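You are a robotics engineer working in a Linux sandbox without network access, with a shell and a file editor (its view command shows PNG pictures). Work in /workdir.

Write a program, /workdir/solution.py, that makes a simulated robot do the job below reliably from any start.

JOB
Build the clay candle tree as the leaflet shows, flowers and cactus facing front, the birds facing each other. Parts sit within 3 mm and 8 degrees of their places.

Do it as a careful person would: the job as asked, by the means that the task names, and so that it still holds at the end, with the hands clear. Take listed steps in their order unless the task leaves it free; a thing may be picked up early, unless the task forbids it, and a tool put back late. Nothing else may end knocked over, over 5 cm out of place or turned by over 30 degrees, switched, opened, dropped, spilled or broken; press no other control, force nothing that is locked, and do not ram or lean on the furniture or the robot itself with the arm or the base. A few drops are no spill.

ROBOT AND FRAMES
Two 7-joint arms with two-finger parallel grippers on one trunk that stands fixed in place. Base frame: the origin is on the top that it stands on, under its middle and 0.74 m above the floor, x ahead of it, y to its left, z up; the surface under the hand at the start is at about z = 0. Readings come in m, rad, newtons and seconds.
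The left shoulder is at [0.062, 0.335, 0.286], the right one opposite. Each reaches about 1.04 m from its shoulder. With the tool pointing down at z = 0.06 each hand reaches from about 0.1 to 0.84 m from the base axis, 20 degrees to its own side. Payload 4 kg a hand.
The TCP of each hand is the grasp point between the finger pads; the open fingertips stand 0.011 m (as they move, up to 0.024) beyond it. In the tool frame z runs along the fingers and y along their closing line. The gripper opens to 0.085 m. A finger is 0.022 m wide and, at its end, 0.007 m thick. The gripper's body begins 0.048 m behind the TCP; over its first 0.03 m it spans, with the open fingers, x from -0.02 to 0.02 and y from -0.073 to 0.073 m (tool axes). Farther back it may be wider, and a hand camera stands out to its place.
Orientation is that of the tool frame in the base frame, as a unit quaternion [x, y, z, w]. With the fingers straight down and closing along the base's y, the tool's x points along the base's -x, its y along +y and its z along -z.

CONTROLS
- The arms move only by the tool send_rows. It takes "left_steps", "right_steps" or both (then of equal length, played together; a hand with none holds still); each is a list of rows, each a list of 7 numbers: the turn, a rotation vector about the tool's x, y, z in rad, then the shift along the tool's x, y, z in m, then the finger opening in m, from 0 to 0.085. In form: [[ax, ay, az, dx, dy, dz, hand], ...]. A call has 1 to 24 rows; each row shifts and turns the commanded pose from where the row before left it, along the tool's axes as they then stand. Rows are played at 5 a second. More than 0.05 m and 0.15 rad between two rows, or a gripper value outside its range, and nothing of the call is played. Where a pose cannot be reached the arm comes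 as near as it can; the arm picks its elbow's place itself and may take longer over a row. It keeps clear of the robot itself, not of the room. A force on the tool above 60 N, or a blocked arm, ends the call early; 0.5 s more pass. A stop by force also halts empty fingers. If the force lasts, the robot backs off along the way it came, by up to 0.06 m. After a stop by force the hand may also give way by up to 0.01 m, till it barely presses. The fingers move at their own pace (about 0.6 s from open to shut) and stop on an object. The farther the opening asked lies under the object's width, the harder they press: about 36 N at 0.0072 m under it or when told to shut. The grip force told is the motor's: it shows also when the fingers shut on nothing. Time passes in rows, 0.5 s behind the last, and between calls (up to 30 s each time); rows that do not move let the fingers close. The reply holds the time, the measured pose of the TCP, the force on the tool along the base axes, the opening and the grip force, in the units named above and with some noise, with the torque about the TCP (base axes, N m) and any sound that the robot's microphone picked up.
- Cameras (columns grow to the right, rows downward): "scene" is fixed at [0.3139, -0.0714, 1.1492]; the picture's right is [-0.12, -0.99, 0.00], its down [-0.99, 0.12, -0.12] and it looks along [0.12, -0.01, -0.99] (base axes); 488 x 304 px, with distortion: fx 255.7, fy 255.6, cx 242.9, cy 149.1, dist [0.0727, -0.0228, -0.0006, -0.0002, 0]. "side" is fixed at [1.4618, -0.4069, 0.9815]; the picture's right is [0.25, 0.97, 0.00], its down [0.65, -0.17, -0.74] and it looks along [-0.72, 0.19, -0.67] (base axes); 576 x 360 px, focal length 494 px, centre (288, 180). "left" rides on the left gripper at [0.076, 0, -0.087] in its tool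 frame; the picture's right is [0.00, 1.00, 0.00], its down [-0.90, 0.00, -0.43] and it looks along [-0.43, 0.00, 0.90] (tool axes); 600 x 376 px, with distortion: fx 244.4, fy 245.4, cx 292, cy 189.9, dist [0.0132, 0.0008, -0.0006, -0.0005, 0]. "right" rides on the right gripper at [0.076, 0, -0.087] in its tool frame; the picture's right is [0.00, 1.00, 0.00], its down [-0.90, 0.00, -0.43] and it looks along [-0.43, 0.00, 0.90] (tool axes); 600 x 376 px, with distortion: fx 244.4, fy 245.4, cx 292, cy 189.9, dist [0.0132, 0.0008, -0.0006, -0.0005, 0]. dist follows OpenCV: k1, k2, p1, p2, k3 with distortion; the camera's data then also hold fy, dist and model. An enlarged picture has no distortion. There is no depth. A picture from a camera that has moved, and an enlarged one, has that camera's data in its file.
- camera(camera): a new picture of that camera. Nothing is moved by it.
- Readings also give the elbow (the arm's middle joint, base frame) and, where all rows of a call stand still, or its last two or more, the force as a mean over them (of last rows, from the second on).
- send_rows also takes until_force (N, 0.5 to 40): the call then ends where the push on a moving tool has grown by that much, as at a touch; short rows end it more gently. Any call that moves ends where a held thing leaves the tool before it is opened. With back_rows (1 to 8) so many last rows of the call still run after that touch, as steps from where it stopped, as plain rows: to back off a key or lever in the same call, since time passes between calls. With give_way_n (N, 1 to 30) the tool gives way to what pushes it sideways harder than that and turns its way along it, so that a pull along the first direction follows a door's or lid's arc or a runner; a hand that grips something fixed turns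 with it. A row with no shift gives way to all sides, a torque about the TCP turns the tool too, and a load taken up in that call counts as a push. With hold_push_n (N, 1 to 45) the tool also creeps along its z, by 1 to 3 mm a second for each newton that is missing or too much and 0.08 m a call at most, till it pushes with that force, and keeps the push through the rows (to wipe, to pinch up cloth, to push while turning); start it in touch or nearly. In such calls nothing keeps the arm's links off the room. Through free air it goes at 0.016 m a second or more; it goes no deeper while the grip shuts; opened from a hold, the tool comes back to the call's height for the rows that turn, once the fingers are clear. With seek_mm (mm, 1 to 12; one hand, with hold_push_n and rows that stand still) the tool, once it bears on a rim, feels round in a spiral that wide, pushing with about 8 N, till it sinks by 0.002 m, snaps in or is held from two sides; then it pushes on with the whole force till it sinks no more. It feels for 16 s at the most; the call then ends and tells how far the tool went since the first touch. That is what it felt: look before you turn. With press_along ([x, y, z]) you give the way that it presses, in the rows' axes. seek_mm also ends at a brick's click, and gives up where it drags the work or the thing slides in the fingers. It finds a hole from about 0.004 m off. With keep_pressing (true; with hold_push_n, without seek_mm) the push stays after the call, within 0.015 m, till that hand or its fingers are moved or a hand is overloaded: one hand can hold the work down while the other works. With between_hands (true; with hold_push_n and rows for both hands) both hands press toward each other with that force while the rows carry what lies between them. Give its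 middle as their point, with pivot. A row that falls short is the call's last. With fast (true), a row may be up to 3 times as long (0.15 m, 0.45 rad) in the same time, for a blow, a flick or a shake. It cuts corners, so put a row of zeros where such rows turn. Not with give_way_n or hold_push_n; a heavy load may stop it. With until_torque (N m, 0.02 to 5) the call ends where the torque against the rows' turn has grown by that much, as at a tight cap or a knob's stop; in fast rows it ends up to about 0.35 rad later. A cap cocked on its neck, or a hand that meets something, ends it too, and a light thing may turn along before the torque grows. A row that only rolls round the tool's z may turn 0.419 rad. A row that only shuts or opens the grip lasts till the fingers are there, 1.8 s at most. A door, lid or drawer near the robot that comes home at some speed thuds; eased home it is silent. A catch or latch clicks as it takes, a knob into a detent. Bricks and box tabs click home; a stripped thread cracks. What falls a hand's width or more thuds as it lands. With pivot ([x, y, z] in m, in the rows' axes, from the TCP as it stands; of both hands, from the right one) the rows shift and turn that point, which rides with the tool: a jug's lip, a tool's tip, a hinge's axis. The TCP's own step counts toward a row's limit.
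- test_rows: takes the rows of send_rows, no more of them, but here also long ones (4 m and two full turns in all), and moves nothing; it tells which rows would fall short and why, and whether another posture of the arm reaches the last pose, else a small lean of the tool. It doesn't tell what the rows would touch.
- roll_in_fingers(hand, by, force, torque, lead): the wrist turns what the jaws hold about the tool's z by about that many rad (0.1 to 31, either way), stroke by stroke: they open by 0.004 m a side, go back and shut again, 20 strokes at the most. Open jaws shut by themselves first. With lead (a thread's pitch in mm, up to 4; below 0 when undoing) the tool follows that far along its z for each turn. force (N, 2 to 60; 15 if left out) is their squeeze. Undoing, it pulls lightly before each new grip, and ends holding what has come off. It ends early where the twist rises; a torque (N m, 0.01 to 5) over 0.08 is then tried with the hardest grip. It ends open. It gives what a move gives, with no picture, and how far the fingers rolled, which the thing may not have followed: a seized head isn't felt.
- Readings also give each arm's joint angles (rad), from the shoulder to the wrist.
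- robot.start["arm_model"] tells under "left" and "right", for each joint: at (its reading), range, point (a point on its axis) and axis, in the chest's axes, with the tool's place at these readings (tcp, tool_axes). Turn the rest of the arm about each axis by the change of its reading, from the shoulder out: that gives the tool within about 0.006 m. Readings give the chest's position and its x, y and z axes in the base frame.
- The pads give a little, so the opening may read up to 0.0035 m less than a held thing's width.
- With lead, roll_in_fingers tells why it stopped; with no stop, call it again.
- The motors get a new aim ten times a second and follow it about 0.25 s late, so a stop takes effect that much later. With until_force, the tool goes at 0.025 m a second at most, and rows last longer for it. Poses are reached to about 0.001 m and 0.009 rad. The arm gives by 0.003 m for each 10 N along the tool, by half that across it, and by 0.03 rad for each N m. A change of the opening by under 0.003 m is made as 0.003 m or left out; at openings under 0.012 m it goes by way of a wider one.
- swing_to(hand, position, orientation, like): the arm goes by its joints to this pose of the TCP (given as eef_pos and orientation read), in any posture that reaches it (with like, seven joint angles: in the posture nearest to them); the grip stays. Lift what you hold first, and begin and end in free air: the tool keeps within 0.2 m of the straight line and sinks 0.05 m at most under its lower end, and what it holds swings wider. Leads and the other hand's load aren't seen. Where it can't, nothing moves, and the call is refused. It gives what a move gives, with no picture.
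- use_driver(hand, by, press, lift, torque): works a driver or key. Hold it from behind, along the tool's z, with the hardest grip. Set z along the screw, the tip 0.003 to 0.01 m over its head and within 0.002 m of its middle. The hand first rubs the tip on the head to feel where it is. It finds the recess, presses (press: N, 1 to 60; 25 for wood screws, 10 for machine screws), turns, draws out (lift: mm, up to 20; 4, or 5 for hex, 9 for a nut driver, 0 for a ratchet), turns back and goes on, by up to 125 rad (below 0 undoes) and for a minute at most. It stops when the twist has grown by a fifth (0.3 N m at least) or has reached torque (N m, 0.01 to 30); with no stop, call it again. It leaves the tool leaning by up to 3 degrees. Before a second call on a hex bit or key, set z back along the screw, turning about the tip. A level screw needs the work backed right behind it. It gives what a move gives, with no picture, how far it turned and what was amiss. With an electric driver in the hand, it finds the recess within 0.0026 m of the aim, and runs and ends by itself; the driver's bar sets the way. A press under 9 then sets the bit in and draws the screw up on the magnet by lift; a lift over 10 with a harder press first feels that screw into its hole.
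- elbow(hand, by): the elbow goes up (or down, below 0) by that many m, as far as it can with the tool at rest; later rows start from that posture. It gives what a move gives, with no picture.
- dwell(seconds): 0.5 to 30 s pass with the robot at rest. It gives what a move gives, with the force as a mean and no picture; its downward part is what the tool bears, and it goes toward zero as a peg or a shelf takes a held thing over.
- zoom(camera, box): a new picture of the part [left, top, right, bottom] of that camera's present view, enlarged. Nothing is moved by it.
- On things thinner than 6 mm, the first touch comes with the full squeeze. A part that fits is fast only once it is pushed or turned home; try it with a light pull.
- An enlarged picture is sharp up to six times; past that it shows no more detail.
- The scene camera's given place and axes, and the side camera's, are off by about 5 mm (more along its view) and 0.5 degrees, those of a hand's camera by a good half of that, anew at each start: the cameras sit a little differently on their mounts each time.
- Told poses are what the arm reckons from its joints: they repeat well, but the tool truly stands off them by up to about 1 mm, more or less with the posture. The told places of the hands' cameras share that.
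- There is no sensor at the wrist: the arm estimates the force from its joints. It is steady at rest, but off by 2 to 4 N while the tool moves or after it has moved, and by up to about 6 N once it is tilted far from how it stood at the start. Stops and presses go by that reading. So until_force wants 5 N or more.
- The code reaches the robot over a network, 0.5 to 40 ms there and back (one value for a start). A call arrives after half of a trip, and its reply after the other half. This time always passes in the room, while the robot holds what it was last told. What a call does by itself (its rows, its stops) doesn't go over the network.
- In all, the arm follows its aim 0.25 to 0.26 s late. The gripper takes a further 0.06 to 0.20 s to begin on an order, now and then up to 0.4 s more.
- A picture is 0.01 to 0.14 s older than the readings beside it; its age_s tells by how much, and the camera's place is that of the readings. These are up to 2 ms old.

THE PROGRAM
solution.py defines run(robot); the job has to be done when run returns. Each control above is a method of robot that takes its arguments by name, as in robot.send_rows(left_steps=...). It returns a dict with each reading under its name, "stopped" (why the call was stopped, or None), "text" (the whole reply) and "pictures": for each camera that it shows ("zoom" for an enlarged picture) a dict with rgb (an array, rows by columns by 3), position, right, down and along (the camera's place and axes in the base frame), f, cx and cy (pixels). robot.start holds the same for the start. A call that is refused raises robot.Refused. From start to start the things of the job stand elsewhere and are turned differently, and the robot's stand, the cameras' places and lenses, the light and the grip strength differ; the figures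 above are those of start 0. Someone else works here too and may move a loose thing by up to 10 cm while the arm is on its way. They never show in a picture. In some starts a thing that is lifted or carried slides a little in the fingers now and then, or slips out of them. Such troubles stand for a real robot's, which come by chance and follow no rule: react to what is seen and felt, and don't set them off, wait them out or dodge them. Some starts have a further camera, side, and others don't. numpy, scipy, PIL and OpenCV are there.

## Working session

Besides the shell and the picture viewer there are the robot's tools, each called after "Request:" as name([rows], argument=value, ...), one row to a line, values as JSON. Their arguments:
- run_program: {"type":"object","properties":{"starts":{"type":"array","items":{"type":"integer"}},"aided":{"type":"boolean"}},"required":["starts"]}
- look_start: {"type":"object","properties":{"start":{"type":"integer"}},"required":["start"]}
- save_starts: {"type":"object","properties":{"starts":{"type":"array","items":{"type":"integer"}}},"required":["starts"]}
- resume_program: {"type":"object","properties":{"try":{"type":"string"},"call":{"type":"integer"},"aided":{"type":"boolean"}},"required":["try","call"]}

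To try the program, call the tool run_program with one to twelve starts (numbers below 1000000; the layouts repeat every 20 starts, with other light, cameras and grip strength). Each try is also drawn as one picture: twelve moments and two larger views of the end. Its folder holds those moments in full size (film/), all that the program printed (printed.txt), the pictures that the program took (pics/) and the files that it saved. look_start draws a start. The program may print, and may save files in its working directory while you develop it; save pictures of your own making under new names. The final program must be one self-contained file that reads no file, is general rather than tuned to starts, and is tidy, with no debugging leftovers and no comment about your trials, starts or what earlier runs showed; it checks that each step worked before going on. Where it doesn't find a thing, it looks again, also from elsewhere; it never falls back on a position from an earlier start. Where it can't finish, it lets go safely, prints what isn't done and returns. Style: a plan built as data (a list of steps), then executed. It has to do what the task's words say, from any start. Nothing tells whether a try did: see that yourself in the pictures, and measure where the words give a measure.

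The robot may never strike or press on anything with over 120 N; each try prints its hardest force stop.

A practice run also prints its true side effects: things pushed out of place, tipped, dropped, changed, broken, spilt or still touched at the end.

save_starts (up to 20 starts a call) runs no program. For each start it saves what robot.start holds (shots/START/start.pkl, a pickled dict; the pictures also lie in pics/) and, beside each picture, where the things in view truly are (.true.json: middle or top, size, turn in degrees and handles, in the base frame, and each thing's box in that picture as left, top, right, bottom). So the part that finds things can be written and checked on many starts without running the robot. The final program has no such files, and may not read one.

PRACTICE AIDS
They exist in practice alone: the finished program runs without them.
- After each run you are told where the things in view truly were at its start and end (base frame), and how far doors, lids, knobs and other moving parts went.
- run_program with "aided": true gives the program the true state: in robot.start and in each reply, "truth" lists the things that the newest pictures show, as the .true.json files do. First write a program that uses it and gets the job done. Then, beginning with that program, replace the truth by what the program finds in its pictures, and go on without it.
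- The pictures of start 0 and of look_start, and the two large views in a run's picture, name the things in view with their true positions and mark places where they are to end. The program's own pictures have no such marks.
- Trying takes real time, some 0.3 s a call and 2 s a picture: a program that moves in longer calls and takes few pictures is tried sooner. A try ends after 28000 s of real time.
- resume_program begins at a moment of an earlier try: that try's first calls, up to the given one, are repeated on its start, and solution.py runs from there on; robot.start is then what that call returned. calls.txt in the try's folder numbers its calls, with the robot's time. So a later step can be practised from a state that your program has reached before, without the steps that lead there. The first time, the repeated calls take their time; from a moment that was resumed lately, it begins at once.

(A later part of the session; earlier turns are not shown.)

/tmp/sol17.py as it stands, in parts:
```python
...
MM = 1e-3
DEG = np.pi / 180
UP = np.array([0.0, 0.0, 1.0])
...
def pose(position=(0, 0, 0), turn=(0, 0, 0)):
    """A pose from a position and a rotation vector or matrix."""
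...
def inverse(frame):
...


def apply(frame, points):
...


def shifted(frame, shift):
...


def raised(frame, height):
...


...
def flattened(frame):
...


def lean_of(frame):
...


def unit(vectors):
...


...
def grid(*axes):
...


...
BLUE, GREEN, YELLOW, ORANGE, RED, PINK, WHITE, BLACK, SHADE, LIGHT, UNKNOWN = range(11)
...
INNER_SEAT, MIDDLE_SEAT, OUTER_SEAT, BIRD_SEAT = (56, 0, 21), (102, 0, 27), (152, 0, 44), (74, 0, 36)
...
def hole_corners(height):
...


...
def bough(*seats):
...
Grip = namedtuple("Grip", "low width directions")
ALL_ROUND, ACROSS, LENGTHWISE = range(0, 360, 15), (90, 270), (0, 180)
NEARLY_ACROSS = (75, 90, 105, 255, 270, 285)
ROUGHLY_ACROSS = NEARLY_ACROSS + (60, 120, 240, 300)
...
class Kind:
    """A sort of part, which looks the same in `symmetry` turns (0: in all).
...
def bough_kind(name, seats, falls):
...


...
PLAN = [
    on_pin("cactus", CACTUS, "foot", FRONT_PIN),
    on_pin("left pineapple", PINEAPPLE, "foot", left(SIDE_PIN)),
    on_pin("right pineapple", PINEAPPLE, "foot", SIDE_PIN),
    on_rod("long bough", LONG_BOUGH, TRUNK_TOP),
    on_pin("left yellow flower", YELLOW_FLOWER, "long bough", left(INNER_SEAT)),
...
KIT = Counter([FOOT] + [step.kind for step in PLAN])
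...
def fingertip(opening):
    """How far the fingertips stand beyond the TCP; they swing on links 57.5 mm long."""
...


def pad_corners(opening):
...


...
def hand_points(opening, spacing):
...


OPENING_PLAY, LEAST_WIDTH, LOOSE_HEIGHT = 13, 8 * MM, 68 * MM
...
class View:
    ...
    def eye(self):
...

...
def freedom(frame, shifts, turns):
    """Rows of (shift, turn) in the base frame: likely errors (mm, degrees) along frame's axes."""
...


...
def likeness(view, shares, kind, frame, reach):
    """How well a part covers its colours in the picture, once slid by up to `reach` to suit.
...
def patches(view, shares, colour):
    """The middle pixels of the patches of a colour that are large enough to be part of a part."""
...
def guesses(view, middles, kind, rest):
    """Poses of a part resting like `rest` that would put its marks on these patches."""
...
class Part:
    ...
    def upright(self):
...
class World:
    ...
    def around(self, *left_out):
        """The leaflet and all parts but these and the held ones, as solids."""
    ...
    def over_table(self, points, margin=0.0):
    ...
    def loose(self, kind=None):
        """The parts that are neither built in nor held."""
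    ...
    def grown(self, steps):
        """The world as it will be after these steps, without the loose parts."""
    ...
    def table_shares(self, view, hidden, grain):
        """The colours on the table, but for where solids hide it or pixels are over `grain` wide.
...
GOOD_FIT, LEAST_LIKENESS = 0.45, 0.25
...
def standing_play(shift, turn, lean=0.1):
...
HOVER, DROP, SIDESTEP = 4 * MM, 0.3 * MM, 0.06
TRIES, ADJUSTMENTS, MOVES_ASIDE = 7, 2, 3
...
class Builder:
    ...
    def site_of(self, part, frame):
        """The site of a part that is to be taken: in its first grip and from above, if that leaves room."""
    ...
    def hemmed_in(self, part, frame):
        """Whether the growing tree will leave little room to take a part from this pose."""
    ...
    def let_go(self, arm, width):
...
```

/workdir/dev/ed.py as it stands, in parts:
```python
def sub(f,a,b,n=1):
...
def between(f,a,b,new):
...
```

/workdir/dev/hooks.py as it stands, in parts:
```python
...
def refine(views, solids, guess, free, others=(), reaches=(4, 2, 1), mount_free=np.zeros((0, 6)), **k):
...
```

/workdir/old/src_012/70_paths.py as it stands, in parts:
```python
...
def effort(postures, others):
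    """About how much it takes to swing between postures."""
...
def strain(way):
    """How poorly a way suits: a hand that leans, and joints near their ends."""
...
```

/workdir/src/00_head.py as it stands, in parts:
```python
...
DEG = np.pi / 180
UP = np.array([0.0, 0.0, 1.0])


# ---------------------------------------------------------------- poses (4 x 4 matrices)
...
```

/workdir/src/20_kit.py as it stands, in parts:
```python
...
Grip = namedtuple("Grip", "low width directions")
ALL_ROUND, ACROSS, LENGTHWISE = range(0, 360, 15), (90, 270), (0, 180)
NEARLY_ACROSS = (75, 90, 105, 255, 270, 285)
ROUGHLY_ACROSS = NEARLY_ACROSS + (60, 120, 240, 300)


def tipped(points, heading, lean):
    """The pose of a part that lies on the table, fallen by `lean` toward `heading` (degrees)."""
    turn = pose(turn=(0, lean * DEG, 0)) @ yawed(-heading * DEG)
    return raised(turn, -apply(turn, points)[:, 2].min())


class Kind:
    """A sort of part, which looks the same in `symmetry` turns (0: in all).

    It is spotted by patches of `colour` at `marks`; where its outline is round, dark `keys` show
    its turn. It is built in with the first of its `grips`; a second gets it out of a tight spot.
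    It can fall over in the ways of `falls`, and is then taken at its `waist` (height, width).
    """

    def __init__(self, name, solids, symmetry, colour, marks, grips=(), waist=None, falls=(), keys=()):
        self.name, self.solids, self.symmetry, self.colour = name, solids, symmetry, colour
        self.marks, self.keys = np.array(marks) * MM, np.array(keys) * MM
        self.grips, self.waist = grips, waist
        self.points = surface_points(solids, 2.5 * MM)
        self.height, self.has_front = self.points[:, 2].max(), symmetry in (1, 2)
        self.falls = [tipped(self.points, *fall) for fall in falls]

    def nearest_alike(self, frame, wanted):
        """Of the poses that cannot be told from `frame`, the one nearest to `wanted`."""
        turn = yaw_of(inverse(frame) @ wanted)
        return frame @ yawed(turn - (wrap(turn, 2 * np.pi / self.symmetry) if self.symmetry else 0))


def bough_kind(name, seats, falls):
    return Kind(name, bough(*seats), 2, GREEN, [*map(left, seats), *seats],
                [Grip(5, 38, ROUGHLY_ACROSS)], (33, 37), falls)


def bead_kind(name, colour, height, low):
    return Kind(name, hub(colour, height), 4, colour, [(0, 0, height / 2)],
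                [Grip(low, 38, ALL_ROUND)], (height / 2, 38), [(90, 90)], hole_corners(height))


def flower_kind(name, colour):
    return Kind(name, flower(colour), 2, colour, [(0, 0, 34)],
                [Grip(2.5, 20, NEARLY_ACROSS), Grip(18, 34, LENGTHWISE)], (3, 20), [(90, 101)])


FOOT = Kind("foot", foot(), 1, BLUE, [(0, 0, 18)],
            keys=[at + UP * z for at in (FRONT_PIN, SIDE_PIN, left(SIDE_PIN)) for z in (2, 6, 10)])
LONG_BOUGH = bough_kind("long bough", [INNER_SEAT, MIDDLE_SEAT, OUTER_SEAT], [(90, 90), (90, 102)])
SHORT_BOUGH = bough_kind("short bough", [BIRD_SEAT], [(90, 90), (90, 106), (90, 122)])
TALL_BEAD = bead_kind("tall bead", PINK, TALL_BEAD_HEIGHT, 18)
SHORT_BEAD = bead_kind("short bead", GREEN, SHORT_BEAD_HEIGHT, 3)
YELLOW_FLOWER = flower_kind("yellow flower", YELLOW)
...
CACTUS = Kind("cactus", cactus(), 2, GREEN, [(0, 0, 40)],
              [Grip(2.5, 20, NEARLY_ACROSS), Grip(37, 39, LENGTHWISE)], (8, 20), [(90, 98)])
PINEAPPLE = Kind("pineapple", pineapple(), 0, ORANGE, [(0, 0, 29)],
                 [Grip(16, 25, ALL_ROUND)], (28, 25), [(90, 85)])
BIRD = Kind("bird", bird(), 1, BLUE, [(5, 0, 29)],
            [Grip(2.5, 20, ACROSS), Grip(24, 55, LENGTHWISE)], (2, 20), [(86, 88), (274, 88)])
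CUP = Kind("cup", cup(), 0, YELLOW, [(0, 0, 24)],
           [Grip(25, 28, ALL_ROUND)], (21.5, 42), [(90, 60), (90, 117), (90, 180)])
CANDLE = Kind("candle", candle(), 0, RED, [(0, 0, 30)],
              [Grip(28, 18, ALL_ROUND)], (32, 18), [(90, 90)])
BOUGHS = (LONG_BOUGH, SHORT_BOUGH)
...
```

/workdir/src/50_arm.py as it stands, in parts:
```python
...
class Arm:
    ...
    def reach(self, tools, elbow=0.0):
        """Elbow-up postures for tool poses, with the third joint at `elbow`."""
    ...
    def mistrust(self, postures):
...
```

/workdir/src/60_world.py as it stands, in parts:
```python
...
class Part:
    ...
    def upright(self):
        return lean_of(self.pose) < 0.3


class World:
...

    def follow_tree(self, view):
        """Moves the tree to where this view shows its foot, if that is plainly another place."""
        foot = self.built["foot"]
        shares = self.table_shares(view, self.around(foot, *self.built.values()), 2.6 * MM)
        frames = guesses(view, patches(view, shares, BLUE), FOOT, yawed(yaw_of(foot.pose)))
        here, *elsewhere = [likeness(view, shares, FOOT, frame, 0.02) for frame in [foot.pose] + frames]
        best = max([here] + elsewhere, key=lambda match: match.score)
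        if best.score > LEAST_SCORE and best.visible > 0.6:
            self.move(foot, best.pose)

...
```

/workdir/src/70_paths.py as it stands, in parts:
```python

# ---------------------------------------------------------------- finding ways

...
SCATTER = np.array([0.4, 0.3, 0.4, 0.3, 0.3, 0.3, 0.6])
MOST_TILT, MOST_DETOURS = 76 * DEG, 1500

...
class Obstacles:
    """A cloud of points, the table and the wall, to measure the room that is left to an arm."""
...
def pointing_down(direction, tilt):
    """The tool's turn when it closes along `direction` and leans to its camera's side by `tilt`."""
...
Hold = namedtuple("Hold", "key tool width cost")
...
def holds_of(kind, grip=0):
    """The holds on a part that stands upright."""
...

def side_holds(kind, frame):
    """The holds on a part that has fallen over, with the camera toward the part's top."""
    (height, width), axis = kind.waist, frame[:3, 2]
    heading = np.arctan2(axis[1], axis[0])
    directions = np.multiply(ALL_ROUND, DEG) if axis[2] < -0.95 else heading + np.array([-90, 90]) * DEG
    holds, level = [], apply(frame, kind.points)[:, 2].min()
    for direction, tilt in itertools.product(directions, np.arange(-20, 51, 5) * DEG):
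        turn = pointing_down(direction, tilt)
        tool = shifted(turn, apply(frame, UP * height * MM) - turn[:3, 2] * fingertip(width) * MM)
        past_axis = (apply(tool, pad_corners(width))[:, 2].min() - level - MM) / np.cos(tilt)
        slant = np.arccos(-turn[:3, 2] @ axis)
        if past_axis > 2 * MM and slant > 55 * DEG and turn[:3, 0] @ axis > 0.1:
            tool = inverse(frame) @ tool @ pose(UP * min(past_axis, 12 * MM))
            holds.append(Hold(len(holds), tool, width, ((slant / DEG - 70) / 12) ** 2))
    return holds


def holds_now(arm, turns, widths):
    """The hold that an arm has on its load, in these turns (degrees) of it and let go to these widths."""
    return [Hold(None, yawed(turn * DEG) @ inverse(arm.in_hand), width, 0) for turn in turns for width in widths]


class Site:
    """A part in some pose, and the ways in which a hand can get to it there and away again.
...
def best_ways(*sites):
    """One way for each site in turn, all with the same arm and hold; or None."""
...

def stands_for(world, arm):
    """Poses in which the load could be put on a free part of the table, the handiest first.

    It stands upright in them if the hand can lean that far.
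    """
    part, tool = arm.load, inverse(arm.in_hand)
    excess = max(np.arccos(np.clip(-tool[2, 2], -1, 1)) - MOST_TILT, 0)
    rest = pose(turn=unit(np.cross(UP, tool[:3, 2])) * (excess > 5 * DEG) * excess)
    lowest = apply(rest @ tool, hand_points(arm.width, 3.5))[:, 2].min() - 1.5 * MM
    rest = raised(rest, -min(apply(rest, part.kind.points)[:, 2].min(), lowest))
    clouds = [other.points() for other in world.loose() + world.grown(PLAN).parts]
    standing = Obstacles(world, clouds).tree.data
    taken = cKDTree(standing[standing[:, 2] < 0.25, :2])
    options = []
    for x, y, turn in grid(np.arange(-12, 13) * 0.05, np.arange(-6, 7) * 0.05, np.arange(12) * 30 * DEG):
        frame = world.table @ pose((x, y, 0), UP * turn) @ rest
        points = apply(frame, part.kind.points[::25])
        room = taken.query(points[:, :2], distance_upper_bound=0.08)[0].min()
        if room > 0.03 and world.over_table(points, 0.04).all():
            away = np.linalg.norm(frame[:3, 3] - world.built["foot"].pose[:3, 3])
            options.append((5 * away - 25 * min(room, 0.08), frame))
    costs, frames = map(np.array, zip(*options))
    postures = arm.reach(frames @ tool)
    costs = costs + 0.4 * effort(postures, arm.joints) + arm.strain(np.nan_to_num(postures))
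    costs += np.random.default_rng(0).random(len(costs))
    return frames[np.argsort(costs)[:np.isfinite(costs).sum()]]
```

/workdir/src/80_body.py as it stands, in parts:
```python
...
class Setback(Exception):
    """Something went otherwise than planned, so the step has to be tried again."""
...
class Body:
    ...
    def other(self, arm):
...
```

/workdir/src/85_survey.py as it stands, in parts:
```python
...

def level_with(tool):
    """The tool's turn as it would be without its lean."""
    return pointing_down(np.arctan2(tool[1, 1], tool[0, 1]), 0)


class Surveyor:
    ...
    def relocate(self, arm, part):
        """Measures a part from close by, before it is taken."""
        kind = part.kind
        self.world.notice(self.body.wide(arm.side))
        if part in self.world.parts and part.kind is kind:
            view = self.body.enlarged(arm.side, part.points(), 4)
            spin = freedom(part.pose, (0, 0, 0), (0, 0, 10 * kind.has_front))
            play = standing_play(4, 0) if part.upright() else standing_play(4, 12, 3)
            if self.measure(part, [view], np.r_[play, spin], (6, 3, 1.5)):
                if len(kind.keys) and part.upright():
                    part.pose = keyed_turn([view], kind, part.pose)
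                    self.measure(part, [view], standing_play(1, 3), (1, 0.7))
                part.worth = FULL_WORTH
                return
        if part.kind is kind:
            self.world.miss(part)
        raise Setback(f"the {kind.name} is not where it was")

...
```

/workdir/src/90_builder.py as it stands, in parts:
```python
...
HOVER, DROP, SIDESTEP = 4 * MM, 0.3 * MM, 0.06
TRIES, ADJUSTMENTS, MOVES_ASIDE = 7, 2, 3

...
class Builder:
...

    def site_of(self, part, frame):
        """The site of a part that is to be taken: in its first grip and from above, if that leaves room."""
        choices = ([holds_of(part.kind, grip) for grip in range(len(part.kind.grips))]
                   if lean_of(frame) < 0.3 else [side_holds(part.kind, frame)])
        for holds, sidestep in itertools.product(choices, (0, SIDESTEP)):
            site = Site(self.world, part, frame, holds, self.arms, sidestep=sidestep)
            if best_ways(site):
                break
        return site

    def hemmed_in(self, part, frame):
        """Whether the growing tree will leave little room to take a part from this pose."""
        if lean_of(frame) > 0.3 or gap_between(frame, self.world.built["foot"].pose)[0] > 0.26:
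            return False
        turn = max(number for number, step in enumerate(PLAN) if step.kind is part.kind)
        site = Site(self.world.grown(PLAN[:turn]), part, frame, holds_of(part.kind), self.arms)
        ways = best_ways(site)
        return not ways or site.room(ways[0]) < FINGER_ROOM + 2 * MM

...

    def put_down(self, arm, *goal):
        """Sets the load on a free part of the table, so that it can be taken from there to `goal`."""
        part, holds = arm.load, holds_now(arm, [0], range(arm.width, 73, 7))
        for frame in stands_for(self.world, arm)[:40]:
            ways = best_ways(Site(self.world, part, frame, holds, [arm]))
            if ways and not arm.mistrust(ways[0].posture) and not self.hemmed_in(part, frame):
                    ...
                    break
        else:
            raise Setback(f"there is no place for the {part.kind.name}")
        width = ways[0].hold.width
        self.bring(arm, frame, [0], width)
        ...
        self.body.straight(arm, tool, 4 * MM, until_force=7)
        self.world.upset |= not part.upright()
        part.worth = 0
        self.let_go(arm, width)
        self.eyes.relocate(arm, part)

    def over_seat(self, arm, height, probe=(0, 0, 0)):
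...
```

```bash
cd /workdir; for f in $(ls runs/*/log.txt); do if grep -q "slipped out" $f && ! grep -q "NOTE drops" $f; then echo == $f $(grep -E "STEP|slipped" $f | grep -B1 slipped | cut -c1-70 | tr '\n' '|'); fi; done; ls runs/*/log.txt | wc -l; cat dev/t28.py | head -40
```

```text
== runs/011_start0/log.txt 125 179.8 STEP long bough cpu 44| 136 204.6 SETBACK the part slipped out|
== runs/016_start45/log.txt 392 627.9 STEP top cup cpu 190| 404 652.0 SETBACK the part slipped out|
== runs/016_start47/log.txt 116 183.3 STEP long bough cpu 57| 127 205.8 SETBACK the part slipped out|
54
"""planning on made-up layouts: t28.py seed..."""
from t4 import *
W=pickle.load(open('/workdir/dev/layouts.pkl','rb'));D=load(0)
def synth(seed):
    rng=np.random.default_rng(seed)
    if seed<20: A=B=W[seed]
    else: A,B=W[rng.integers(20)],W[rng.integers(14)]
    arms=[Arm(h,D) for h in('left','right')];w=World(arms);w.table=A['table'];w.leaflet=A['leaflet'];w.unexplored=0
    fix=[(a.foot[:2],.066) for a in arms]+[(np.zeros(2),.071),(np.array([-.085,0]),.05)]
    LF=cKDTree(apply(w.leaflet,LEAFLET_POINTS)[:,:2])
    for n,p in B['parts']:
        k=KN[n]
        if seed>=20:
          p0=A['table']@inverse(B['table'])@p
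          for t in range(300):
            p=shifted(p0,np.r_[rng.normal(size=2)*(.01+t*.001),0])@yawed(rng.uniform(-np.pi,np.pi) if k not in BOUGHS else rng.normal()*.1)
            P=apply(p,k.points[::4])[:,:2]
            if LF.query(P)[0].min()>.02 and all(np.linalg.norm(P-c,axis=1).min()>r+.03*(k is FOOT)+.03*(k is FOOT and c[0]>0) for c,r in fix) and w.over_table(apply(p,k.points[::4]),.01).all() and min(np.linalg.norm(p[:2,3]-a.foot[:2]) for a in arms)<.62\
               and all(cKDTree(P).query(q.points()[::4,:2])[0].min()>.019 for q in w.parts if gap_between(q.pose,p)[0]<.35): break
        w.parts.append(Part(k,p,1))
    f=w.loose(FOOT)[0];f.base=w.built['foot']=f
    b=Builder.__new__(Builder);b.world=w;b.arms=arms;return b
def plan(s):
    B=synth(s);w=B.world;t0=time.time();out=[]
    for p in B.in_the_way():
        ok=best_ways(B.site_of(p,p.pose));out.append(('aside:' if ok else 'STUCK:')+p.kind.name.replace(' ','_')+f1(p.pose[:2,3]/MM,0).replace('.',''))
        if ok: w.parts.remove(p)
    for st in PLAN:
        tg=w.seat(st);c=sorted(w.loose(st.kind),key=lambda p:gap_between(p.pose,tg)[0]);res=None
        for p in c:
            a=B.site_of(p,p.pose);b=Site(w,p,tg,holds_of(p.kind),w.arms,st.depth*MM);ways=best_ways(a,b)
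            if ways: res='side'*bool(a.beside);break
        if res is None:
            p=c[0] if c else Part(st.kind,tg,1);b=Site(w,p,tg,holds_of(p.kind),w.arms,st.depth*MM)
            wb=best_ways(b);wa=None
            for p in c:
                wa=best_ways(B.site_of(p,p.pose))
                if wa: break
            if c and not wa:
                keep=w.parts;w.parts=[q for q in keep if q.base or q is p];alone=best_ways(B.site_of(p,p.pose));w.parts=keep
```

```bash
cd /workdir/dev; python3 sum.py 16 45 47 | cut -c1-1800; python3 sum.py 11 0 | cut -c1-900; sed -n '/^ 11[6-9]/,/^ 14[0-9]/p' ../runs/016_start47/log.txt | cut -c1-200 | head -40
```

```text
== 45: placed 15; 496  820.3 END cpu 286 | 0:N second grip for cactus | 52:N put_down cactus 1 | 234:N put_down pink flower 1 | 404:STOP the held thing left the tool | 404:N miss cup[400,-150]0.60 | 404:the part slipped out (top cup) | 404:N review 13 | 424:the fingers did not get hold of the cup (top cup) x2 | 437:N miss cup[338,-101]0.60 | 437:the cup is not where it was (top cup) | 496:N put_down cup 1 | 496:there is no place for the cup (right cup) | 496:N put_down cup 0 | 496:there is no place for the cup (right cup) | 496:N put_down cup 0 | 496:there is no place for the cup (right cup) | 496:N put_down cup 0 | 496:there is no place for the cup (right cup) | 496:N put_down cup 0 | 496:there is no place for the cup (right cup) | 496:N put_down cup 0 | 496:there is no place for the cup (right cup) | 496:N put_down cup 0 | 496:there is no place for the cup (right cup) | 496:N put_down cup 0 | 496:there is no place for the cup (right cup) | 496:N put_down cup 0 | 496:there is no place for the cup (right cup)
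== 47: placed 3; 164  266.9 END cpu 132 | 0:N second grip for yellow flower | 127:STOP the held thing left the tool | 127:N miss long_bough[449,-94]0.60 | 127:the part slipped out (long bough) | 127:N review 3 | 164:N put_down long bough 1 | 164:there is no place for the long bough (long bough) | 164:N put_down long bough 0 | 164:there is no place for the long bough (long bough) | 164:N put_down long bough 0 | 164:there is no place for the long bough (long bough) | 164:N put_down long bough 0 | 164:there is no place for the long bough (long bough) | 164:N put_down long bough 0 | 164:there is no place for the long bough (long bough) | 164:N put_down long bough 0 | 164:there is no place for the long bough (long bough) | 164:N put_down long bough 0 | 164:there is no place for the long bough (long bough) | 164:N put_down long bough 0 | 164:there is no place for the long bough (long bough) | 164:N put_down long bough 0 | 164:there is no place for the long bough (long bough)
== 0: placed 3; 140  211.0 END cpu 57 | touch(cactus) | 59:the part does not go on (cactus) | touch(cactus) | 67:the part does not go on (cactus) | 136:STOP the held thing left the tool | 136:the part slipped out (long bough) | 140:there is no way to take it (long bough) x2
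 116  183.3   fit pineapple 1 agree 0.93 moved [0.4,0.4,0.1][0.,0.1,0.] at [348.,-278.1,24.] yaw -55.8 lean 0.1
 116  183.3   judge right pineapple 0 [0.4,0.4,0.1][0.,0.1,-0.] sway 0.0 true [0.,0.2,-0.9] tilt 0
 116  183.3 PLACED right pineapple true [0.,0.2,-0.9] tilt 0 base [-0.1,0.1,0.2] yaw 0.1 tilt 0
 116  183.3 STEP long bough cpu 57
 116  183.3   grip r 0.038 -> 0.0383 drift [0.,0.,0.][0.,0.,0.]
 117  192.1   swing r [0.7,0.52,-0.,1.81,0.49,0.95,-1.56] off 0.01 [456.,-150.,152.]
 118  194.4   swing r [0.89,0.67,0.,1.77,0.74,0.84,-2.09] off 0.03 [474.,-60.,108.]
 119  195.5   grip r 0.051000000000000004 -> 0.0516 drift [0.2,0.1,0.][0.,0.,0.]
 121  195.5   fit long bough 1 agree 0.96 moved [-4.2,-0.3,1.][0.,-0.1,-0.2] at [475.2,-62.,1.] yaw -37.5 lean 0.1
 121  195.5   grip r 0.051000000000000004 -> 0.0516 drift [0.,0.,0.][0.,0.,0.]
 122  197.1   straight r 4.6 err [-0.,0.2,0.] [0.2,0.2,-0.] F [-1.2,0.,0.4] 
 123  200.8   straight r 77.8 err [0.1,-0.1,-0.] [0.1,0.2,-0.] F [-2.6,0.7,2.3] {'until_force': 8}
 124  201.9   grip r 0 -> 0.0381 drift [-0.1,-0.1,-0.][0.,0.,0.]
 125  201.9   fit long bough 1 agree 0.93 moved [0.1,-0.2,0.2][0.,0.,0.1] at [475.1,-62.2,1.1] yaw -37.4 lean 0.1
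 126  203.4   straight r 77.8 err [-0.,-0.2,0.4] [0.1,0.2,-0.] F [-2.,0.4,-2.3] 
 127  205.8 STOPPED swing_to stopped (right hand): the held thing left the tool; the commanded pose is now the measured one
 127  205.8 NOTE miss long_bough[449,-94]0.60
 127  205.8 SETBACK the part slipped out
 127  205.8 NOTE review 3
 128  211.4   swing r [-0.76,0.3,0.,2.07,-0.45,1.26,-0.57] off 0.02 [310.,-388.,211.]
 129  211.4   fit foot 1 agree 0.80 moved [-0.3,-0.4,0.2][0.,0.,-0.1] at [342.8,-217.3,0.2] yaw -41.2 lean 0.0
 130  211.4   fit cactus 1 agree 0.95 moved [0.3,-0.1,0.3][-0.1,-0.2,0.] at [302.8,-263.5,23.5] yaw -41.6 lean 0.2
 130  211.4   judge cactus 0 [0.3,-0.1,0.3][-0.1,-0.2,-0.4] sway 0.0 true [0.2,0.4,-2.2] yaw 0.6 tilt 0
 131  211.4   fit pineapple 1 agree 0.86 moved [0.2,-0.1,0.1][-0.7,0.2,0.] at [282.3,-221.4,23.3] yaw 33.5 lean 0.7
 131  211.4   judge left pineapple 0 [0.2,-0.1,0.1][-0.7,0.2,0.] sway 0.0 true [-0.2,0.1,-0.2] tilt 0
 132  211.4   fit pineapple 1 agree 0.94 moved [0.4,0.4,0.1][-0.2,0.,0.] at [347.4,-278.3,23.3] yaw -55.9 lean 0.2
 132  211.4   judge right pineapple 0 [0.4,0.4,0.1][-0.2,0.,0.] sway 0.0 true [0.5,0.2,-0.1] tilt 0
 133  215.5   swing r [0.06,0.34,0.,1.5,-0.26,1.36,-1.31] off 0.03 [483.,-223.,299.]
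 137  220.9   swing r [0.14,0.73,0.,1.14,-0.27,1.24,-1.63] off 0.04 [635.,-167.,205.]
 141  228.3   swing r [0.2,0.05,0.,1.4,0.,1.7,-1.61] off 0.02 [383.,-263.,435.]
```

```bash
cd /workdir/dev; cat ed.py; cat > /tmp/p.py <<'EOF'
from ed import *
sub('20','''ALL_ROUND, ACROSS, LENGTHWISE = range(0, 360, 15), (90, 270), (0, 180)
''','''ALL_ROUND, ACROSS, LENGTHWISE = range(0, 360, 15), (90, 270), (0, 180)
''')
sub('20','''def tipped(points''','''# On a fallen part the pads close on `width` at `place`, with their middles nearer to its top by `shift`.
Waist = namedtuple("Waist", "place width shift")


def tipped(points''')
sub('20','''ROUGHLY_ACROSS = NEARLY_ACROSS + (60, 120, 240, 300)


# On''','''ROUGHLY_ACROSS = NEARLY_ACROSS + (60, 120, 240, 300)

# On''')
sub('20','''    It can fall over in the ways of `falls`, and is then taken at its `waist` (height, width).
    """

    def __init__(self, name, solids, symmetry, colour, marks, grips=(), waist=None, falls=(), keys=()):''','''    It can fall over in the ways of `falls`, and is then taken at one of its `waists`.
    From a lean of `steady` it still rocks back upright.
    """

    def __init__(self, name, solids, symmetry, colour, marks, grips=(), waists=(), falls=(), keys=()):''')
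sub('20','self.grips, self.waist = grips, waist','self.grips, self.waists = grips, waists')
sub('20','''for fall in falls]
''','''for fall in falls]
        sole = self.points[self.points[:, 2] < 0.1 * MM]
        self.steady = np.arctan2(sole[:, 0].max(), self.points[:, 2].mean()) / 2
''')
sub('20','''def bough_kind(name, seats, falls):
    return Kind(name, bough(*seats), 2, GREEN, [*map(left, seats), *seats],
                [Grip(5, 38, ROUGHLY_ACROSS)], (33, 37), falls)''','''def bough_kind(name, seats, waists, leans):
    return Kind(name, bough(*seats), 2, GREEN, [*map(left, seats), *seats],
                [Grip(5, 38, ROUGHLY_ACROSS)], waists, [(90, lean) for lean in leans])''')
sub('20','''                [Grip(low, 38, ALL_ROUND)], (height / 2, 38), [(90, 90)], hole_corners(height))''','''                [Grip(low, 38, ALL_ROUND)], [Waist((0, 0, height / 2 + 6), 38, 0)], [(90, 90)],
                hole_corners(height))''')
sub('20','''Grip(18, 34, LENGTHWISE)], (3, 20), [(90, 101)])''','''Grip(18, 34, LENGTHWISE)], [COLLAR], [(90, 101)])''')
sub('20','''FOOT = Kind(''','''COLLAR = Waist((0, 0, 13), 20, -3)
FOOT = Kind(''')
sub('20','''LONG_BOUGH = bough_kind("long bough", [INNER_SEAT, MIDDLE_SEAT, OUTER_SEAT], [(90, 90), (90, 102)])
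SHORT_BOUGH = bough_kind("short bough", [BIRD_SEAT], [(90, 90), (90, 106), (90, 122)])''','''LONG_BOUGH = bough_kind("long bough", [INNER_SEAT, MIDDLE_SEAT, OUTER_SEAT],
                        [Waist((0, 0, 22), 37, 10.5)], (90, 102))
SHORT_BOUGH = bough_kind("short bough", [BIRD_SEAT],
                         [Waist((x, 0, 34), 22, 9) for x in (-74, 74)], (90, 106, 122))''')
sub('20','Grip(37, 39, LENGTHWISE)], (8, 20), [','Grip(37, 39, LENGTHWISE)], [COLLAR], [')
sub('20','ALL_ROUND)], (28, 25), [','ALL_ROUND)], [Waist((0, 0, 29), 25, -1)], [')
sub('20','''Grip(24, 55, LENGTHWISE)], (2, 20), [(86, 88), (274, 88)])''','''Grip(24, 55, LENGTHWISE)], [Waist((0, 0, 23), 35, -8.5)],
            [(86, 88), (274, 88)])''')
sub('20','ALL_ROUND)], (21.5, 42), [','ALL_ROUND)], [Waist((0, 0, 21.5), 42, 0)], [')
sub('20','ALL_ROUND)], (32, 18), [','ALL_ROUND)], [Waist((0, 0, 34), 18, 0)], [')
between('70','def side_holds(','def holds_now(','''def rests_in(kind, tool, width):
    """The poses in which a hand can leave a part on the table from this hold, the most upright first."""
    hinge = unit(np.cross(UP, tool[:3, 2]))
    hand = hand_points(width, 3.5)
    for lean in [*np.linspace(0, kind.steady, 4), *sorted({lean_of(fall) for fall in kind.falls})]:
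        rest = pose(turn=hinge * lean)
        rest = raised(rest, -apply(rest, kind.points)[:, 2].min())
        drop = TIP_ROOM - (apply(rest @ tool, hand)[:, 2] + 0.03 * np.minimum(hand[:, 2], 0)).min()
        if drop < MOST_DROP and -(rest @ tool)[2, 2] > np.cos(MOST_TILT):
            yield raised(rest, max(drop, 0))


def side_holds(kind, frame):
    """The holds on a part that has fallen over, sorted into lists by how upright it can be left from them."""
    axis, level = frame[:3, 2], apply(frame, kind.points)[:, 2].min()
    heading = np.arctan2(axis[1], axis[0])
    directions = np.multiply(ALL_ROUND, DEG) if axis[2] < -0.95 else heading + np.array([-90, 90]) * DEG
    choices = {}
    for waist, direction, tilt in itertools.product(kind.waists, directions, np.arange(-45, 56, 5) * DEG):
        turn = pointing_down(direction, tilt)
        middle = turn[:3, 0] * np.sign(turn[:3, 0] @ axis) * waist.shift - turn[:3, 2] * fingertip(waist.width)
        tool = shifted(turn, apply(frame, np.multiply(waist.place, MM)) + middle * MM)
        bite = (apply(tool, pad_corners(waist.width))[:, 2].min() - level - TIP_ROOM) / np.cos(tilt)
        tool = inverse(frame) @ tool @ pose(UP * min(bite, 9 * MM))
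        rest = next(rests_in(kind, tool, waist.width), None) if bite > 1.5 * MM else None
        if rest is not None:
            lean, slant = lean_of(rest), np.arccos(-(rest @ tool)[2, 2])
            cost = ((tilt / 0.7) ** 2 + (slant / 0.9) ** 2 + (max(6 - bite / MM, 0) / 2) ** 2
                    + rest[2, 3] / MM / 4 * (lean < UPRIGHT) + 2 * min(lean / kind.steady, 1) ** 2)
            choices.setdefault(round(lean, 2) * (lean > UPRIGHT), []).append(Hold(None, tool, waist.width, cost))
    return [choices[lean] for lean in sorted(choices)]


''')
sub('70','MOST_TILT, MOST_DETOURS = 76 * DEG, 1500','MOST_TILT, MOST_DROP, TIP_ROOM, MOST_DETOURS = 76 * DEG, 2.5 * MM, 0.8 * MM, 1500')
sub('00','''UP = np.array([0.0, 0.0, 1.0])
''','''UP = np.array([0.0, 0.0, 1.0])
UPRIGHT = 0.55  # a part that leans less than this stands, or comes to stand
''')
sub('60','lean_of(self.pose) < 0.3','lean_of(self.pose) < UPRIGHT')
between('70','def stands_for(','# ------------------------------------------------------','''def stands_for(world, arm, rest):
    """Poses in which the load could rest like this on a free part of the table, the handiest first."""
    part, tool = arm.load, inverse(arm.in_hand)
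    clouds = [other.points() for other in world.loose() + world.grown(PLAN).parts]
    standing = Obstacles(world, clouds).tree.data
    taken = cKDTree(standing[standing[:, 2] < 0.25, :2])
    low = apply(rest @ tool, hand_points(arm.width, 8)[::8])
    low = low[low[:, 2] < LOOSE_HEIGHT]
    options = []
    for x, y, turn in grid(np.arange(-12, 13) * 0.05, np.arange(-6, 7) * 0.05, np.arange(12) * 30 * DEG):
        spot = world.table @ pose((x, y, 0), UP * turn)
        points = apply(spot @ rest, part.kind.points[::25])
        room = taken.query(points[:, :2], distance_upper_bound=0.08)[0].min()
        if room > 0.03 and world.over_table(points, 0.04).all():
            away = np.linalg.norm(spot[:3, 3] - world.built["foot"].pose[:3, 3])
            cramped = taken.query(apply(spot, low)[:, :2], distance_upper_bound=0.015)[0].min() < 0.015
            options.append((5 * away - 25 * min(room, 0.08) + 4 * cramped, spot @ rest))
    if not options:
        return []
    costs, frames = map(np.array, zip(*options))
    postures = arm.reach(frames @ tool)
    costs = costs + 0.4 * effort(postures, arm.joints) + arm.strain(np.nan_to_num(postures))
    costs += np.random.default_rng(0).random(len(costs))
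    return frames[np.argsort(costs)[:np.isfinite(costs).sum()]]


''') if False else None
EOF
../py /tmp/p.py; tail -c 1500 ../src/70_paths.py | head -5; head -3 ../src/80_body.py
```

```text
def sub(f,a,b,n=1):
    import glob
    if not f.endswith('.py'): f=glob.glob(f'/workdir/src/{f}*.py')[0]
    s=open(f).read();assert a in s,(f,a);open(f,'w').write(s.replace(a,b,n))
def between(f,a,b,new):
    import glob
    if not f.endswith('.py'): f=glob.glob(f'/workdir/src/{f}*.py')[0]
    s=open(f).read();i=s.index(a);j=s.index(b,i+1) if b else len(s);open(f,'w').write(s[:i]+new+s[j:])
f the table, the handiest first.

    It stands upright in them if the hand can lean that far.
    """
    part, tool = arm.load, inverse(arm.in_hand)


# ---------------------------------------------------------------- moving and looking
```

```bash
cd /workdir/dev; cat > /tmp/p.py <<'EOF'
from ed import *
between('70','def rests_in(','def holds_now(','''def rests_in(kind, tool, width):
    """The poses in which a hand can leave a part on the table from this hold, by rising risk.

    It may be left leaning a little or just above the table or, failing that, lying.
    """
    hinge, hand, rests = unit(np.cross(UP, tool[:3, 2])), hand_points(width, 3.5), []
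    for lean in [*np.linspace(0, 1.5 * kind.steady, 7), *{lean_of(fall) for fall in kind.falls}]:
        rest = pose(turn=hinge * lean)
        rest = raised(rest, -apply(rest, kind.points)[:, 2].min())
        drop = max(TIP_ROOM - (apply(rest @ tool, hand)[:, 2] + 0.03 * np.minimum(hand[:, 2], 0)).min(), 0)
        slant = np.arccos(np.clip(-(rest @ tool)[2, 2], -1, 1))
        risk = (drop / (3 * MM)) ** 2 + ((lean / kind.steady) ** 2 if lean < UPRIGHT else 10 * lean)
        if drop < 6 * MM and slant < MOST_TILT:
            rests.append((risk + (slant / MOST_TILT) ** 8, raised(rest, drop)))
    return sorted(rests, key=lambda rest: rest[0])


def side_holds(kind, frame):
    """The holds on a part that has fallen over, in lists by how upright it can be left from them."""
    axis, level = frame[:3, 2], apply(frame, kind.points)[:, 2].min()
    heading = np.arctan2(axis[1], axis[0])
    directions = np.arange(12) * 30 * DEG if axis[2] < -0.95 else heading + np.array([-90, 90]) * DEG
    choices = {}
    for waist, direction, tilt in itertools.product(kind.waists, directions, np.arange(-45, 56, 5) * DEG):
        turn = pointing_down(direction, tilt)
        middle = turn[:3, 0] * np.sign(turn[:3, 0] @ axis) * waist.shift - turn[:3, 2] * fingertip(waist.width)
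        tool = shifted(turn, apply(frame, np.multiply(waist.place, MM)) + middle * MM)
        bite = (apply(tool, pad_corners(waist.width))[:, 2].min() - level - TIP_ROOM) / np.cos(tilt)
        tool = inverse(frame) @ tool @ pose(UP * min(bite, 8 * MM))
        for risk, rest in rests_in(kind, tool, waist.width)[:1] if bite > 1.5 * MM else []:
            cost = 2 * risk + (tilt / 0.7) ** 2 + (max(6 - bite / MM, 0) / 2.5) ** 2
            rank = round(lean_of(rest), 2) if lean_of(rest) > UPRIGHT else risk > 2
            choices.setdefault(rank, []).append(Hold(None, tool, waist.width, cost))
    return [choices[rank] for rank in sorted(choices)]


''')
sub('70','MOST_TILT, MOST_DROP, TIP_ROOM, MOST_DETOURS = 76 * DEG, 2.5 * MM, 0.8 * MM, 1500','MOST_TILT, TIP_ROOM, MOST_DETOURS = 76 * DEG, 0.8 * MM, 1500')
sub('20','self.steady = np.arctan2(sole[:, 0].max(), self.points[:, 2].mean()) / 2','self.steady = min(np.arctan2(sole[:, 0].max(), self.points[:, 2].mean()), UPRIGHT) / 2')
between('70','def stands_for(',None,'''def stands_for(world, arm, rest):
    """Poses in which the load could rest like this on a free part of the table, the handiest first."""
    part, tool = arm.load, inverse(arm.in_hand)
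    clouds = [other.points() for other in world.loose() + world.grown(PLAN).parts]
    standing = Obstacles(world, clouds).tree.data
    taken = cKDTree(standing[standing[:, 2] < 0.25, :2])
    spots = np.array([world.table @ pose((x, y, 0), UP * turn) for x, y, turn in
                      grid(np.arange(-12, 13) * 0.05, np.arange(-6, 7) * 0.05, np.arange(18) * 20 * DEG)])
    hand = apply(rest @ tool, hand_points(arm.width, 8)[::10])
    points, hands = (cloud @ spots[:, :3, :3].transpose(0, 2, 1) + spots[:, None, :3, 3]
                     for cloud in (apply(rest, part.kind.points[::25]), hand[hand[:, 2] < 2 * LOOSE_HEIGHT]))
    rooms, hand_rooms = (np.minimum(taken.query(cloud[..., :2], distance_upper_bound=0.08)[0].min(1), 0.08)
                         for cloud in (points, hands))
    away = np.linalg.norm(spots[:, :3, 3] - world.built["foot"].pose[:3, 3], axis=1)
    free = (rooms > 0.03) & world.over_table(points, 0.04).all(1)
    frames, costs = spots[free] @ rest, (5 * away - 25 * rooms + 3 * (hand_rooms < 0.012))[free]
    postures = arm.reach(frames @ tool)
    costs = costs + 0.4 * effort(postures, arm.joints) + arm.strain(np.nan_to_num(postures))
    costs += np.random.default_rng(0).random(len(costs))
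    return frames[np.argsort(costs)[:np.isfinite(costs).sum()]]
''')
between('90','    def site_of(','    def hemmed_in(','''    def site_of(self, part, frame, most=None):
        """The site of a part that is to be taken: in its best grip and from above, if that leaves room."""
        choices = ([holds_of(part.kind, grip) for grip in range(len(part.kind.grips))]
                   if lean_of(frame) < UPRIGHT else side_holds(part.kind, frame) or [[]])
        for holds, sidestep in itertools.product(choices[:most], (0, SIDESTEP)):
            site = Site(self.world, part, frame, holds, self.arms, sidestep=sidestep)
            if best_ways(site):
                break
        return site

''')
sub('90','if lean_of(frame) > 0.3 or gap','if lean_of(frame) > UPRIGHT or gap')
between('90','    def put_down(','        width = ways[0].hold.width','''    def suits(self, part, frame, goal):
        """Whether a part that is left in this pose can be taken on from there."""
        if lean_of(frame) > UPRIGHT:
            return best_ways(self.site_of(part, frame, 1))
        return not self.hemmed_in(part, flattened(frame)) and best_ways(self.site_of(part, flattened(frame)), *goal)

    def put_down(self, arm, *goal):
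        """Sets the load on a free part of the table, so that it can be taken from there to `goal`."""
        part, holds = arm.load, holds_now(arm, [0], range(arm.width, 73, 7))
        rests = rests_in(part.kind, inverse(arm.in_hand), arm.width)
        for frame in (frame for _, rest in rests for frame in stands_for(self.world, arm, rest)[:20]):
            ways = best_ways(Site(self.world, part, frame, holds, [arm]))
            if ways and not arm.mistrust(ways[0].posture) and self.suits(part, frame, goal):
                break
        else:
            raise Setback(f"there is no place for the {part.kind.name}")
''')
sub('90','''        self.world.upset |= not part.upright()
        part.worth = 0
        self.let_go(arm, width)
''','''        self.let_go(arm, width)
        part.pose, part.worth = flattened(part.pose) if part.upright() else part.pose, 0
''')
sub('90','TRIES, ADJUSTMENTS, MOVES_ASIDE = 7, 2, 3','TRIES, ADJUSTMENTS, MOVES_ASIDE = 9, 2, 3')
sub('60','''    def follow_tree(''','''    def other_rests(self, view, part):
        """For each way in which a loose part can rest, the pose that suits a close view of it best."""
        shares = self.table_shares(view, self.around(part), 2.6 * MM)
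        middles = patches(view, shares, part.kind.colour)
        matches = [[likeness(view, shares, part.kind, frame, 0.006) for frame in guesses(view, middles, part.kind, rest)]
                   for rest in [np.eye(4)] + part.kind.falls]
        return [max(found, key=lambda match: match.score).pose for found in matches if found]

    def follow_tree(''')
between('85','''            spin = freedom(part.pose''','''                if len(kind.keys) and part.upright''','''            frames = [part.pose] + (self.world.other_rests(view, part) if self.world.upset else [])
            fit = max((refine([view], kind.solids, frame, resting_play(kind, frame), self.world.around(part),
                              (6, 3, 1.5)) for frame in frames), key=lambda fit: fit.agreement)
            if fit.agreement > GOOD_FIT:
                part.pose = fit.pose
''')
sub('85','''def level_with(''','''def resting_play(kind, frame):
    spin = freedom(frame, (0, 0, 0), (0, 0, 10 * kind.has_front))
    return np.r_[standing_play(4, 0) if lean_of(frame) < UPRIGHT else standing_play(4, 12, 3), spin]


def level_with(''')
EOF
../py /tmp/p.py; cat > t30.py <<'EOF'
from lib import *
for k in KIT:
    if k is FOOT: continue
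    for f in k.falls:
        t=time.time();ch=side_holds(k,f);out=[]
        for hs in ch:
            h=min(hs,key=lambda h:h.cost);r,rest=rests_in(k,h.tool,h.width)[0]
            T=f@h.tool
            out.append('%d: c%.1f tilt%.0f tip%.1f -> risk%.1f lean%.0f drop%.1f slant%.0f'%(len(hs),h.cost,np.arccos(-T[2,2])/DEG,apply(T,pad_corners(h.width))[:,2].min()/MM,r,lean_of(rest)/DEG,apply(rest,k.points)[:,2].min()/MM,np.arccos(-(rest@h.tool)[2,2])/DEG))
        print(k.name,'st%.0f L%.0f %.2fs'%(k.steady/DEG,lean_of(f)/DEG,time.time()-t),*out,sep=' | ')
EOF
../py t30.py
```

```text
cactus | st9 L98 0.13s | 9: c2.1 tilt45 tip0.8 -> risk0.3 lean2 drop1.2 slant51 | 2: c5.5 tilt35 tip0.8 -> risk2.3 lean14 drop0.8 slant49 | 23: c34.2 tilt0 tip1.7 -> risk17.1 lean98 drop0.0 slant0
pineapple | st10 L85 0.15s | 17: c0.7 tilt25 tip0.9 -> risk0.2 lean0 drop0.0 slant60 | 3: c4.4 tilt0 tip4.3 -> risk2.2 lean13 drop0.0 slant72 | 21: c29.7 tilt0 tip4.3 -> risk14.8 lean85 drop0.0 slant0
long bough | st16 L90 0.16s | 18: c0.9 tilt30 tip1.1 -> risk0.2 lean4 drop0.0 slant56 | 2: c4.7 tilt10 tip7.2 -> risk2.3 lean24 drop0.0 slant56 | 21: c31.4 tilt0 tip10.8 -> risk15.7 lean90 drop0.0 slant0
long bough | st16 L102 0.12s | 13: c1.3 tilt35 tip0.8 -> risk0.3 lean4 drop0.0 slant63 | 3: c4.5 tilt10 tip6.9 -> risk2.2 lean20 drop0.0 slant72 | 22: c31.4 tiltnan tip10.5 -> risk15.7 lean90 drop0.0 slant12 | 3: c36.9 tilt45 tip12.5 -> risk17.8 lean102 drop0.0 slant45
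yellow flower | st11 L101 0.07s | 9: c2.2 tilt45 tip0.8 -> risk0.3 lean3 drop1.4 slant53 | 2: c5.4 tilt35 tip0.8 -> risk2.3 lean17 drop0.4 slant49 | 23: c35.3 tilt0 tip1.8 -> risk17.6 lean101 drop0.0 slant0
pink flower | st11 L101 0.07s | 9: c2.2 tilt45 tip0.8 -> risk0.3 lean3 drop1.4 slant53 | 2: c5.4 tilt35 tip0.8 -> risk2.3 lean17 drop0.4 slant49 | 23: c35.3 tilt0 tip1.8 -> risk17.6 lean101 drop0.0 slant0
tall bead | st16 L90 0.13s | 19: c0.9 tilt30 tip6.4 -> risk0.2 lean4 drop0.0 slant56 | 2: c5.7 tilt5 tip9.9 -> risk2.9 lean24 drop0.0 slant71 | 20: c31.4 tilt0 tip10.8 -> risk15.7 lean90 drop0.0 slant0
short bough | st16 L90 0.28s | 40: c0.9 tilt30 tip1.9 -> risk0.2 lean4 drop0.0 slant56 | 4: c4.9 tilt5 tip9.1 -> risk2.4 lean24 drop0.0 slant61 | 40: c31.4 tilt0 tip10.8 -> risk15.7 lean90 drop0.0 slant0
short bough | st16 L106 0.20s | 20: c2.1 tilt30 tip0.8 -> risk0.7 lean8 drop0.0 slant68 | 4: c5.7 tilt20 tip0.8 -> risk2.7 lean24 drop1.5 slant62 | 44: c31.4 tilt0 tip7.0 -> risk15.7 lean90 drop0.0 slant16 | 6: c38.0 tilt40 tip7.6 -> risk18.5 lean106 drop0.0 slant40 | 2: c44.5 tilt55 tip8.7 -> risk21.3 lean122 drop0.0 slant39
short bough | st16 L122 0.14s | 44: c31.4 tilt0 tip2.0 -> risk15.7 lean90 drop0.0 slant32 | 8: c37.4 tilt25 tip1.9 -> risk18.5 lean106 drop0.0 slant41 | 6: c43.6 tilt40 tip2.6 -> risk21.3 lean122 drop0.0 slant40
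short bead | st16 L90 0.09s | 17: c0.9 tilt30 tip6.4 -> risk0.2 lean4 drop0.0 slant56 | 3: c4.7 tilt15 tip8.2 -> risk2.3 lean24 drop0.0 slant51 | 21: c31.4 tilt0 tip10.8 -> risk15.7 lean90 drop0.0 slant0
bird | st11 L88 0.11s | 15: c0.8 tilt30 tip2.4 -> risk0.1 lean0 drop0.0 slant58 | 2: c5.2 tilt5 tip2.4 -> risk2.6 lean17 drop0.0 slant66 | 15: c30.7 tilt0 tip2.5 -> risk15.4 lean88 drop0.0 slant0
bird | st11 L88 0.04s | 15: c0.8 tilt30 tip2.4 -> risk0.1 lean0 drop0.0 slant58 | 2: c5.2 tilt5 tip2.4 -> risk2.6 lean17 drop0.0 slant66 | 15: c30.7 tilt0 tip2.5 -> risk15.4 lean88 drop0.0 slant0
cup | st12 L60 0.14s | 27: c0.1 tilt10 tip8.8 -> risk0.0 lean0 drop0.0 slant50 | 3: c4.5 tilt25 tip6.6 -> risk2.1 lean15 drop0.0 slant70 | 11: c21.1 tilt15 tip8.0 -> risk10.5 lean60 drop0.0 slant15 | 1: c42.7 tilt55 tip4.9 -> risk20.4 lean117 drop0.0 slant2
cup | st12 L117 0.08s | 5: c2.2 tilt50 tip5.1 -> risk0.3 lean3 drop0.0 slant64 | 2: c6.0 tilt30 tip6.2 -> risk2.7 lean18 drop0.0 slant69 | 16: c21.0 tilt10 tip8.9 -> risk10.5 lean60 drop0.0 slant47 | 18: c40.8 tilt0 tip10.7 -> risk20.4 lean117 drop0.0 slant0 | 1: c64.7 tilt55 tip5.1 -> risk31.4 lean180 drop0.0 slant8
cup | st12 L180 0.56s | 24: c23.4 tilt55 tip0.9 -> risk10.8 lean60 drop0.0 slant65 | 192: c41.0 tilt10 tip4.7 -> risk20.5 lean117 drop0.0 slant53 | 24: c62.8 tilt5 tip5.6 -> risk31.4 lean180 drop0.0 slant5
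candle | st7 L90 0.09s | 9: c1.6 tilt20 tip0.8 -> risk0.5 lean2 drop0.0 slant68 | 2: c6.3 tilt5 tip0.8 -> risk3.1 lean10 drop0.0 slant75 | 19: c31.4 tilt0 tip0.8 -> risk15.7 lean90 drop0.0 slant0/workdir/dev/t30.py:9: RuntimeWarning: invalid value encountered in arccos
  out.append('%d: c%.1f tilt%.0f tip%.1f -> risk%.1f lean%.0f drop%.1f slant%.0f'%(len(hs),h.cost,np.arccos(-T[2,2])/DEG,apply(T,pad_corners(h.width))[:,2].min()/MM,r,lean_of(rest)/DEG,apply(rest,k.points)[:,2].min()/MM,np.arccos(-(rest@h.tool)[2,2])/DEG))
```

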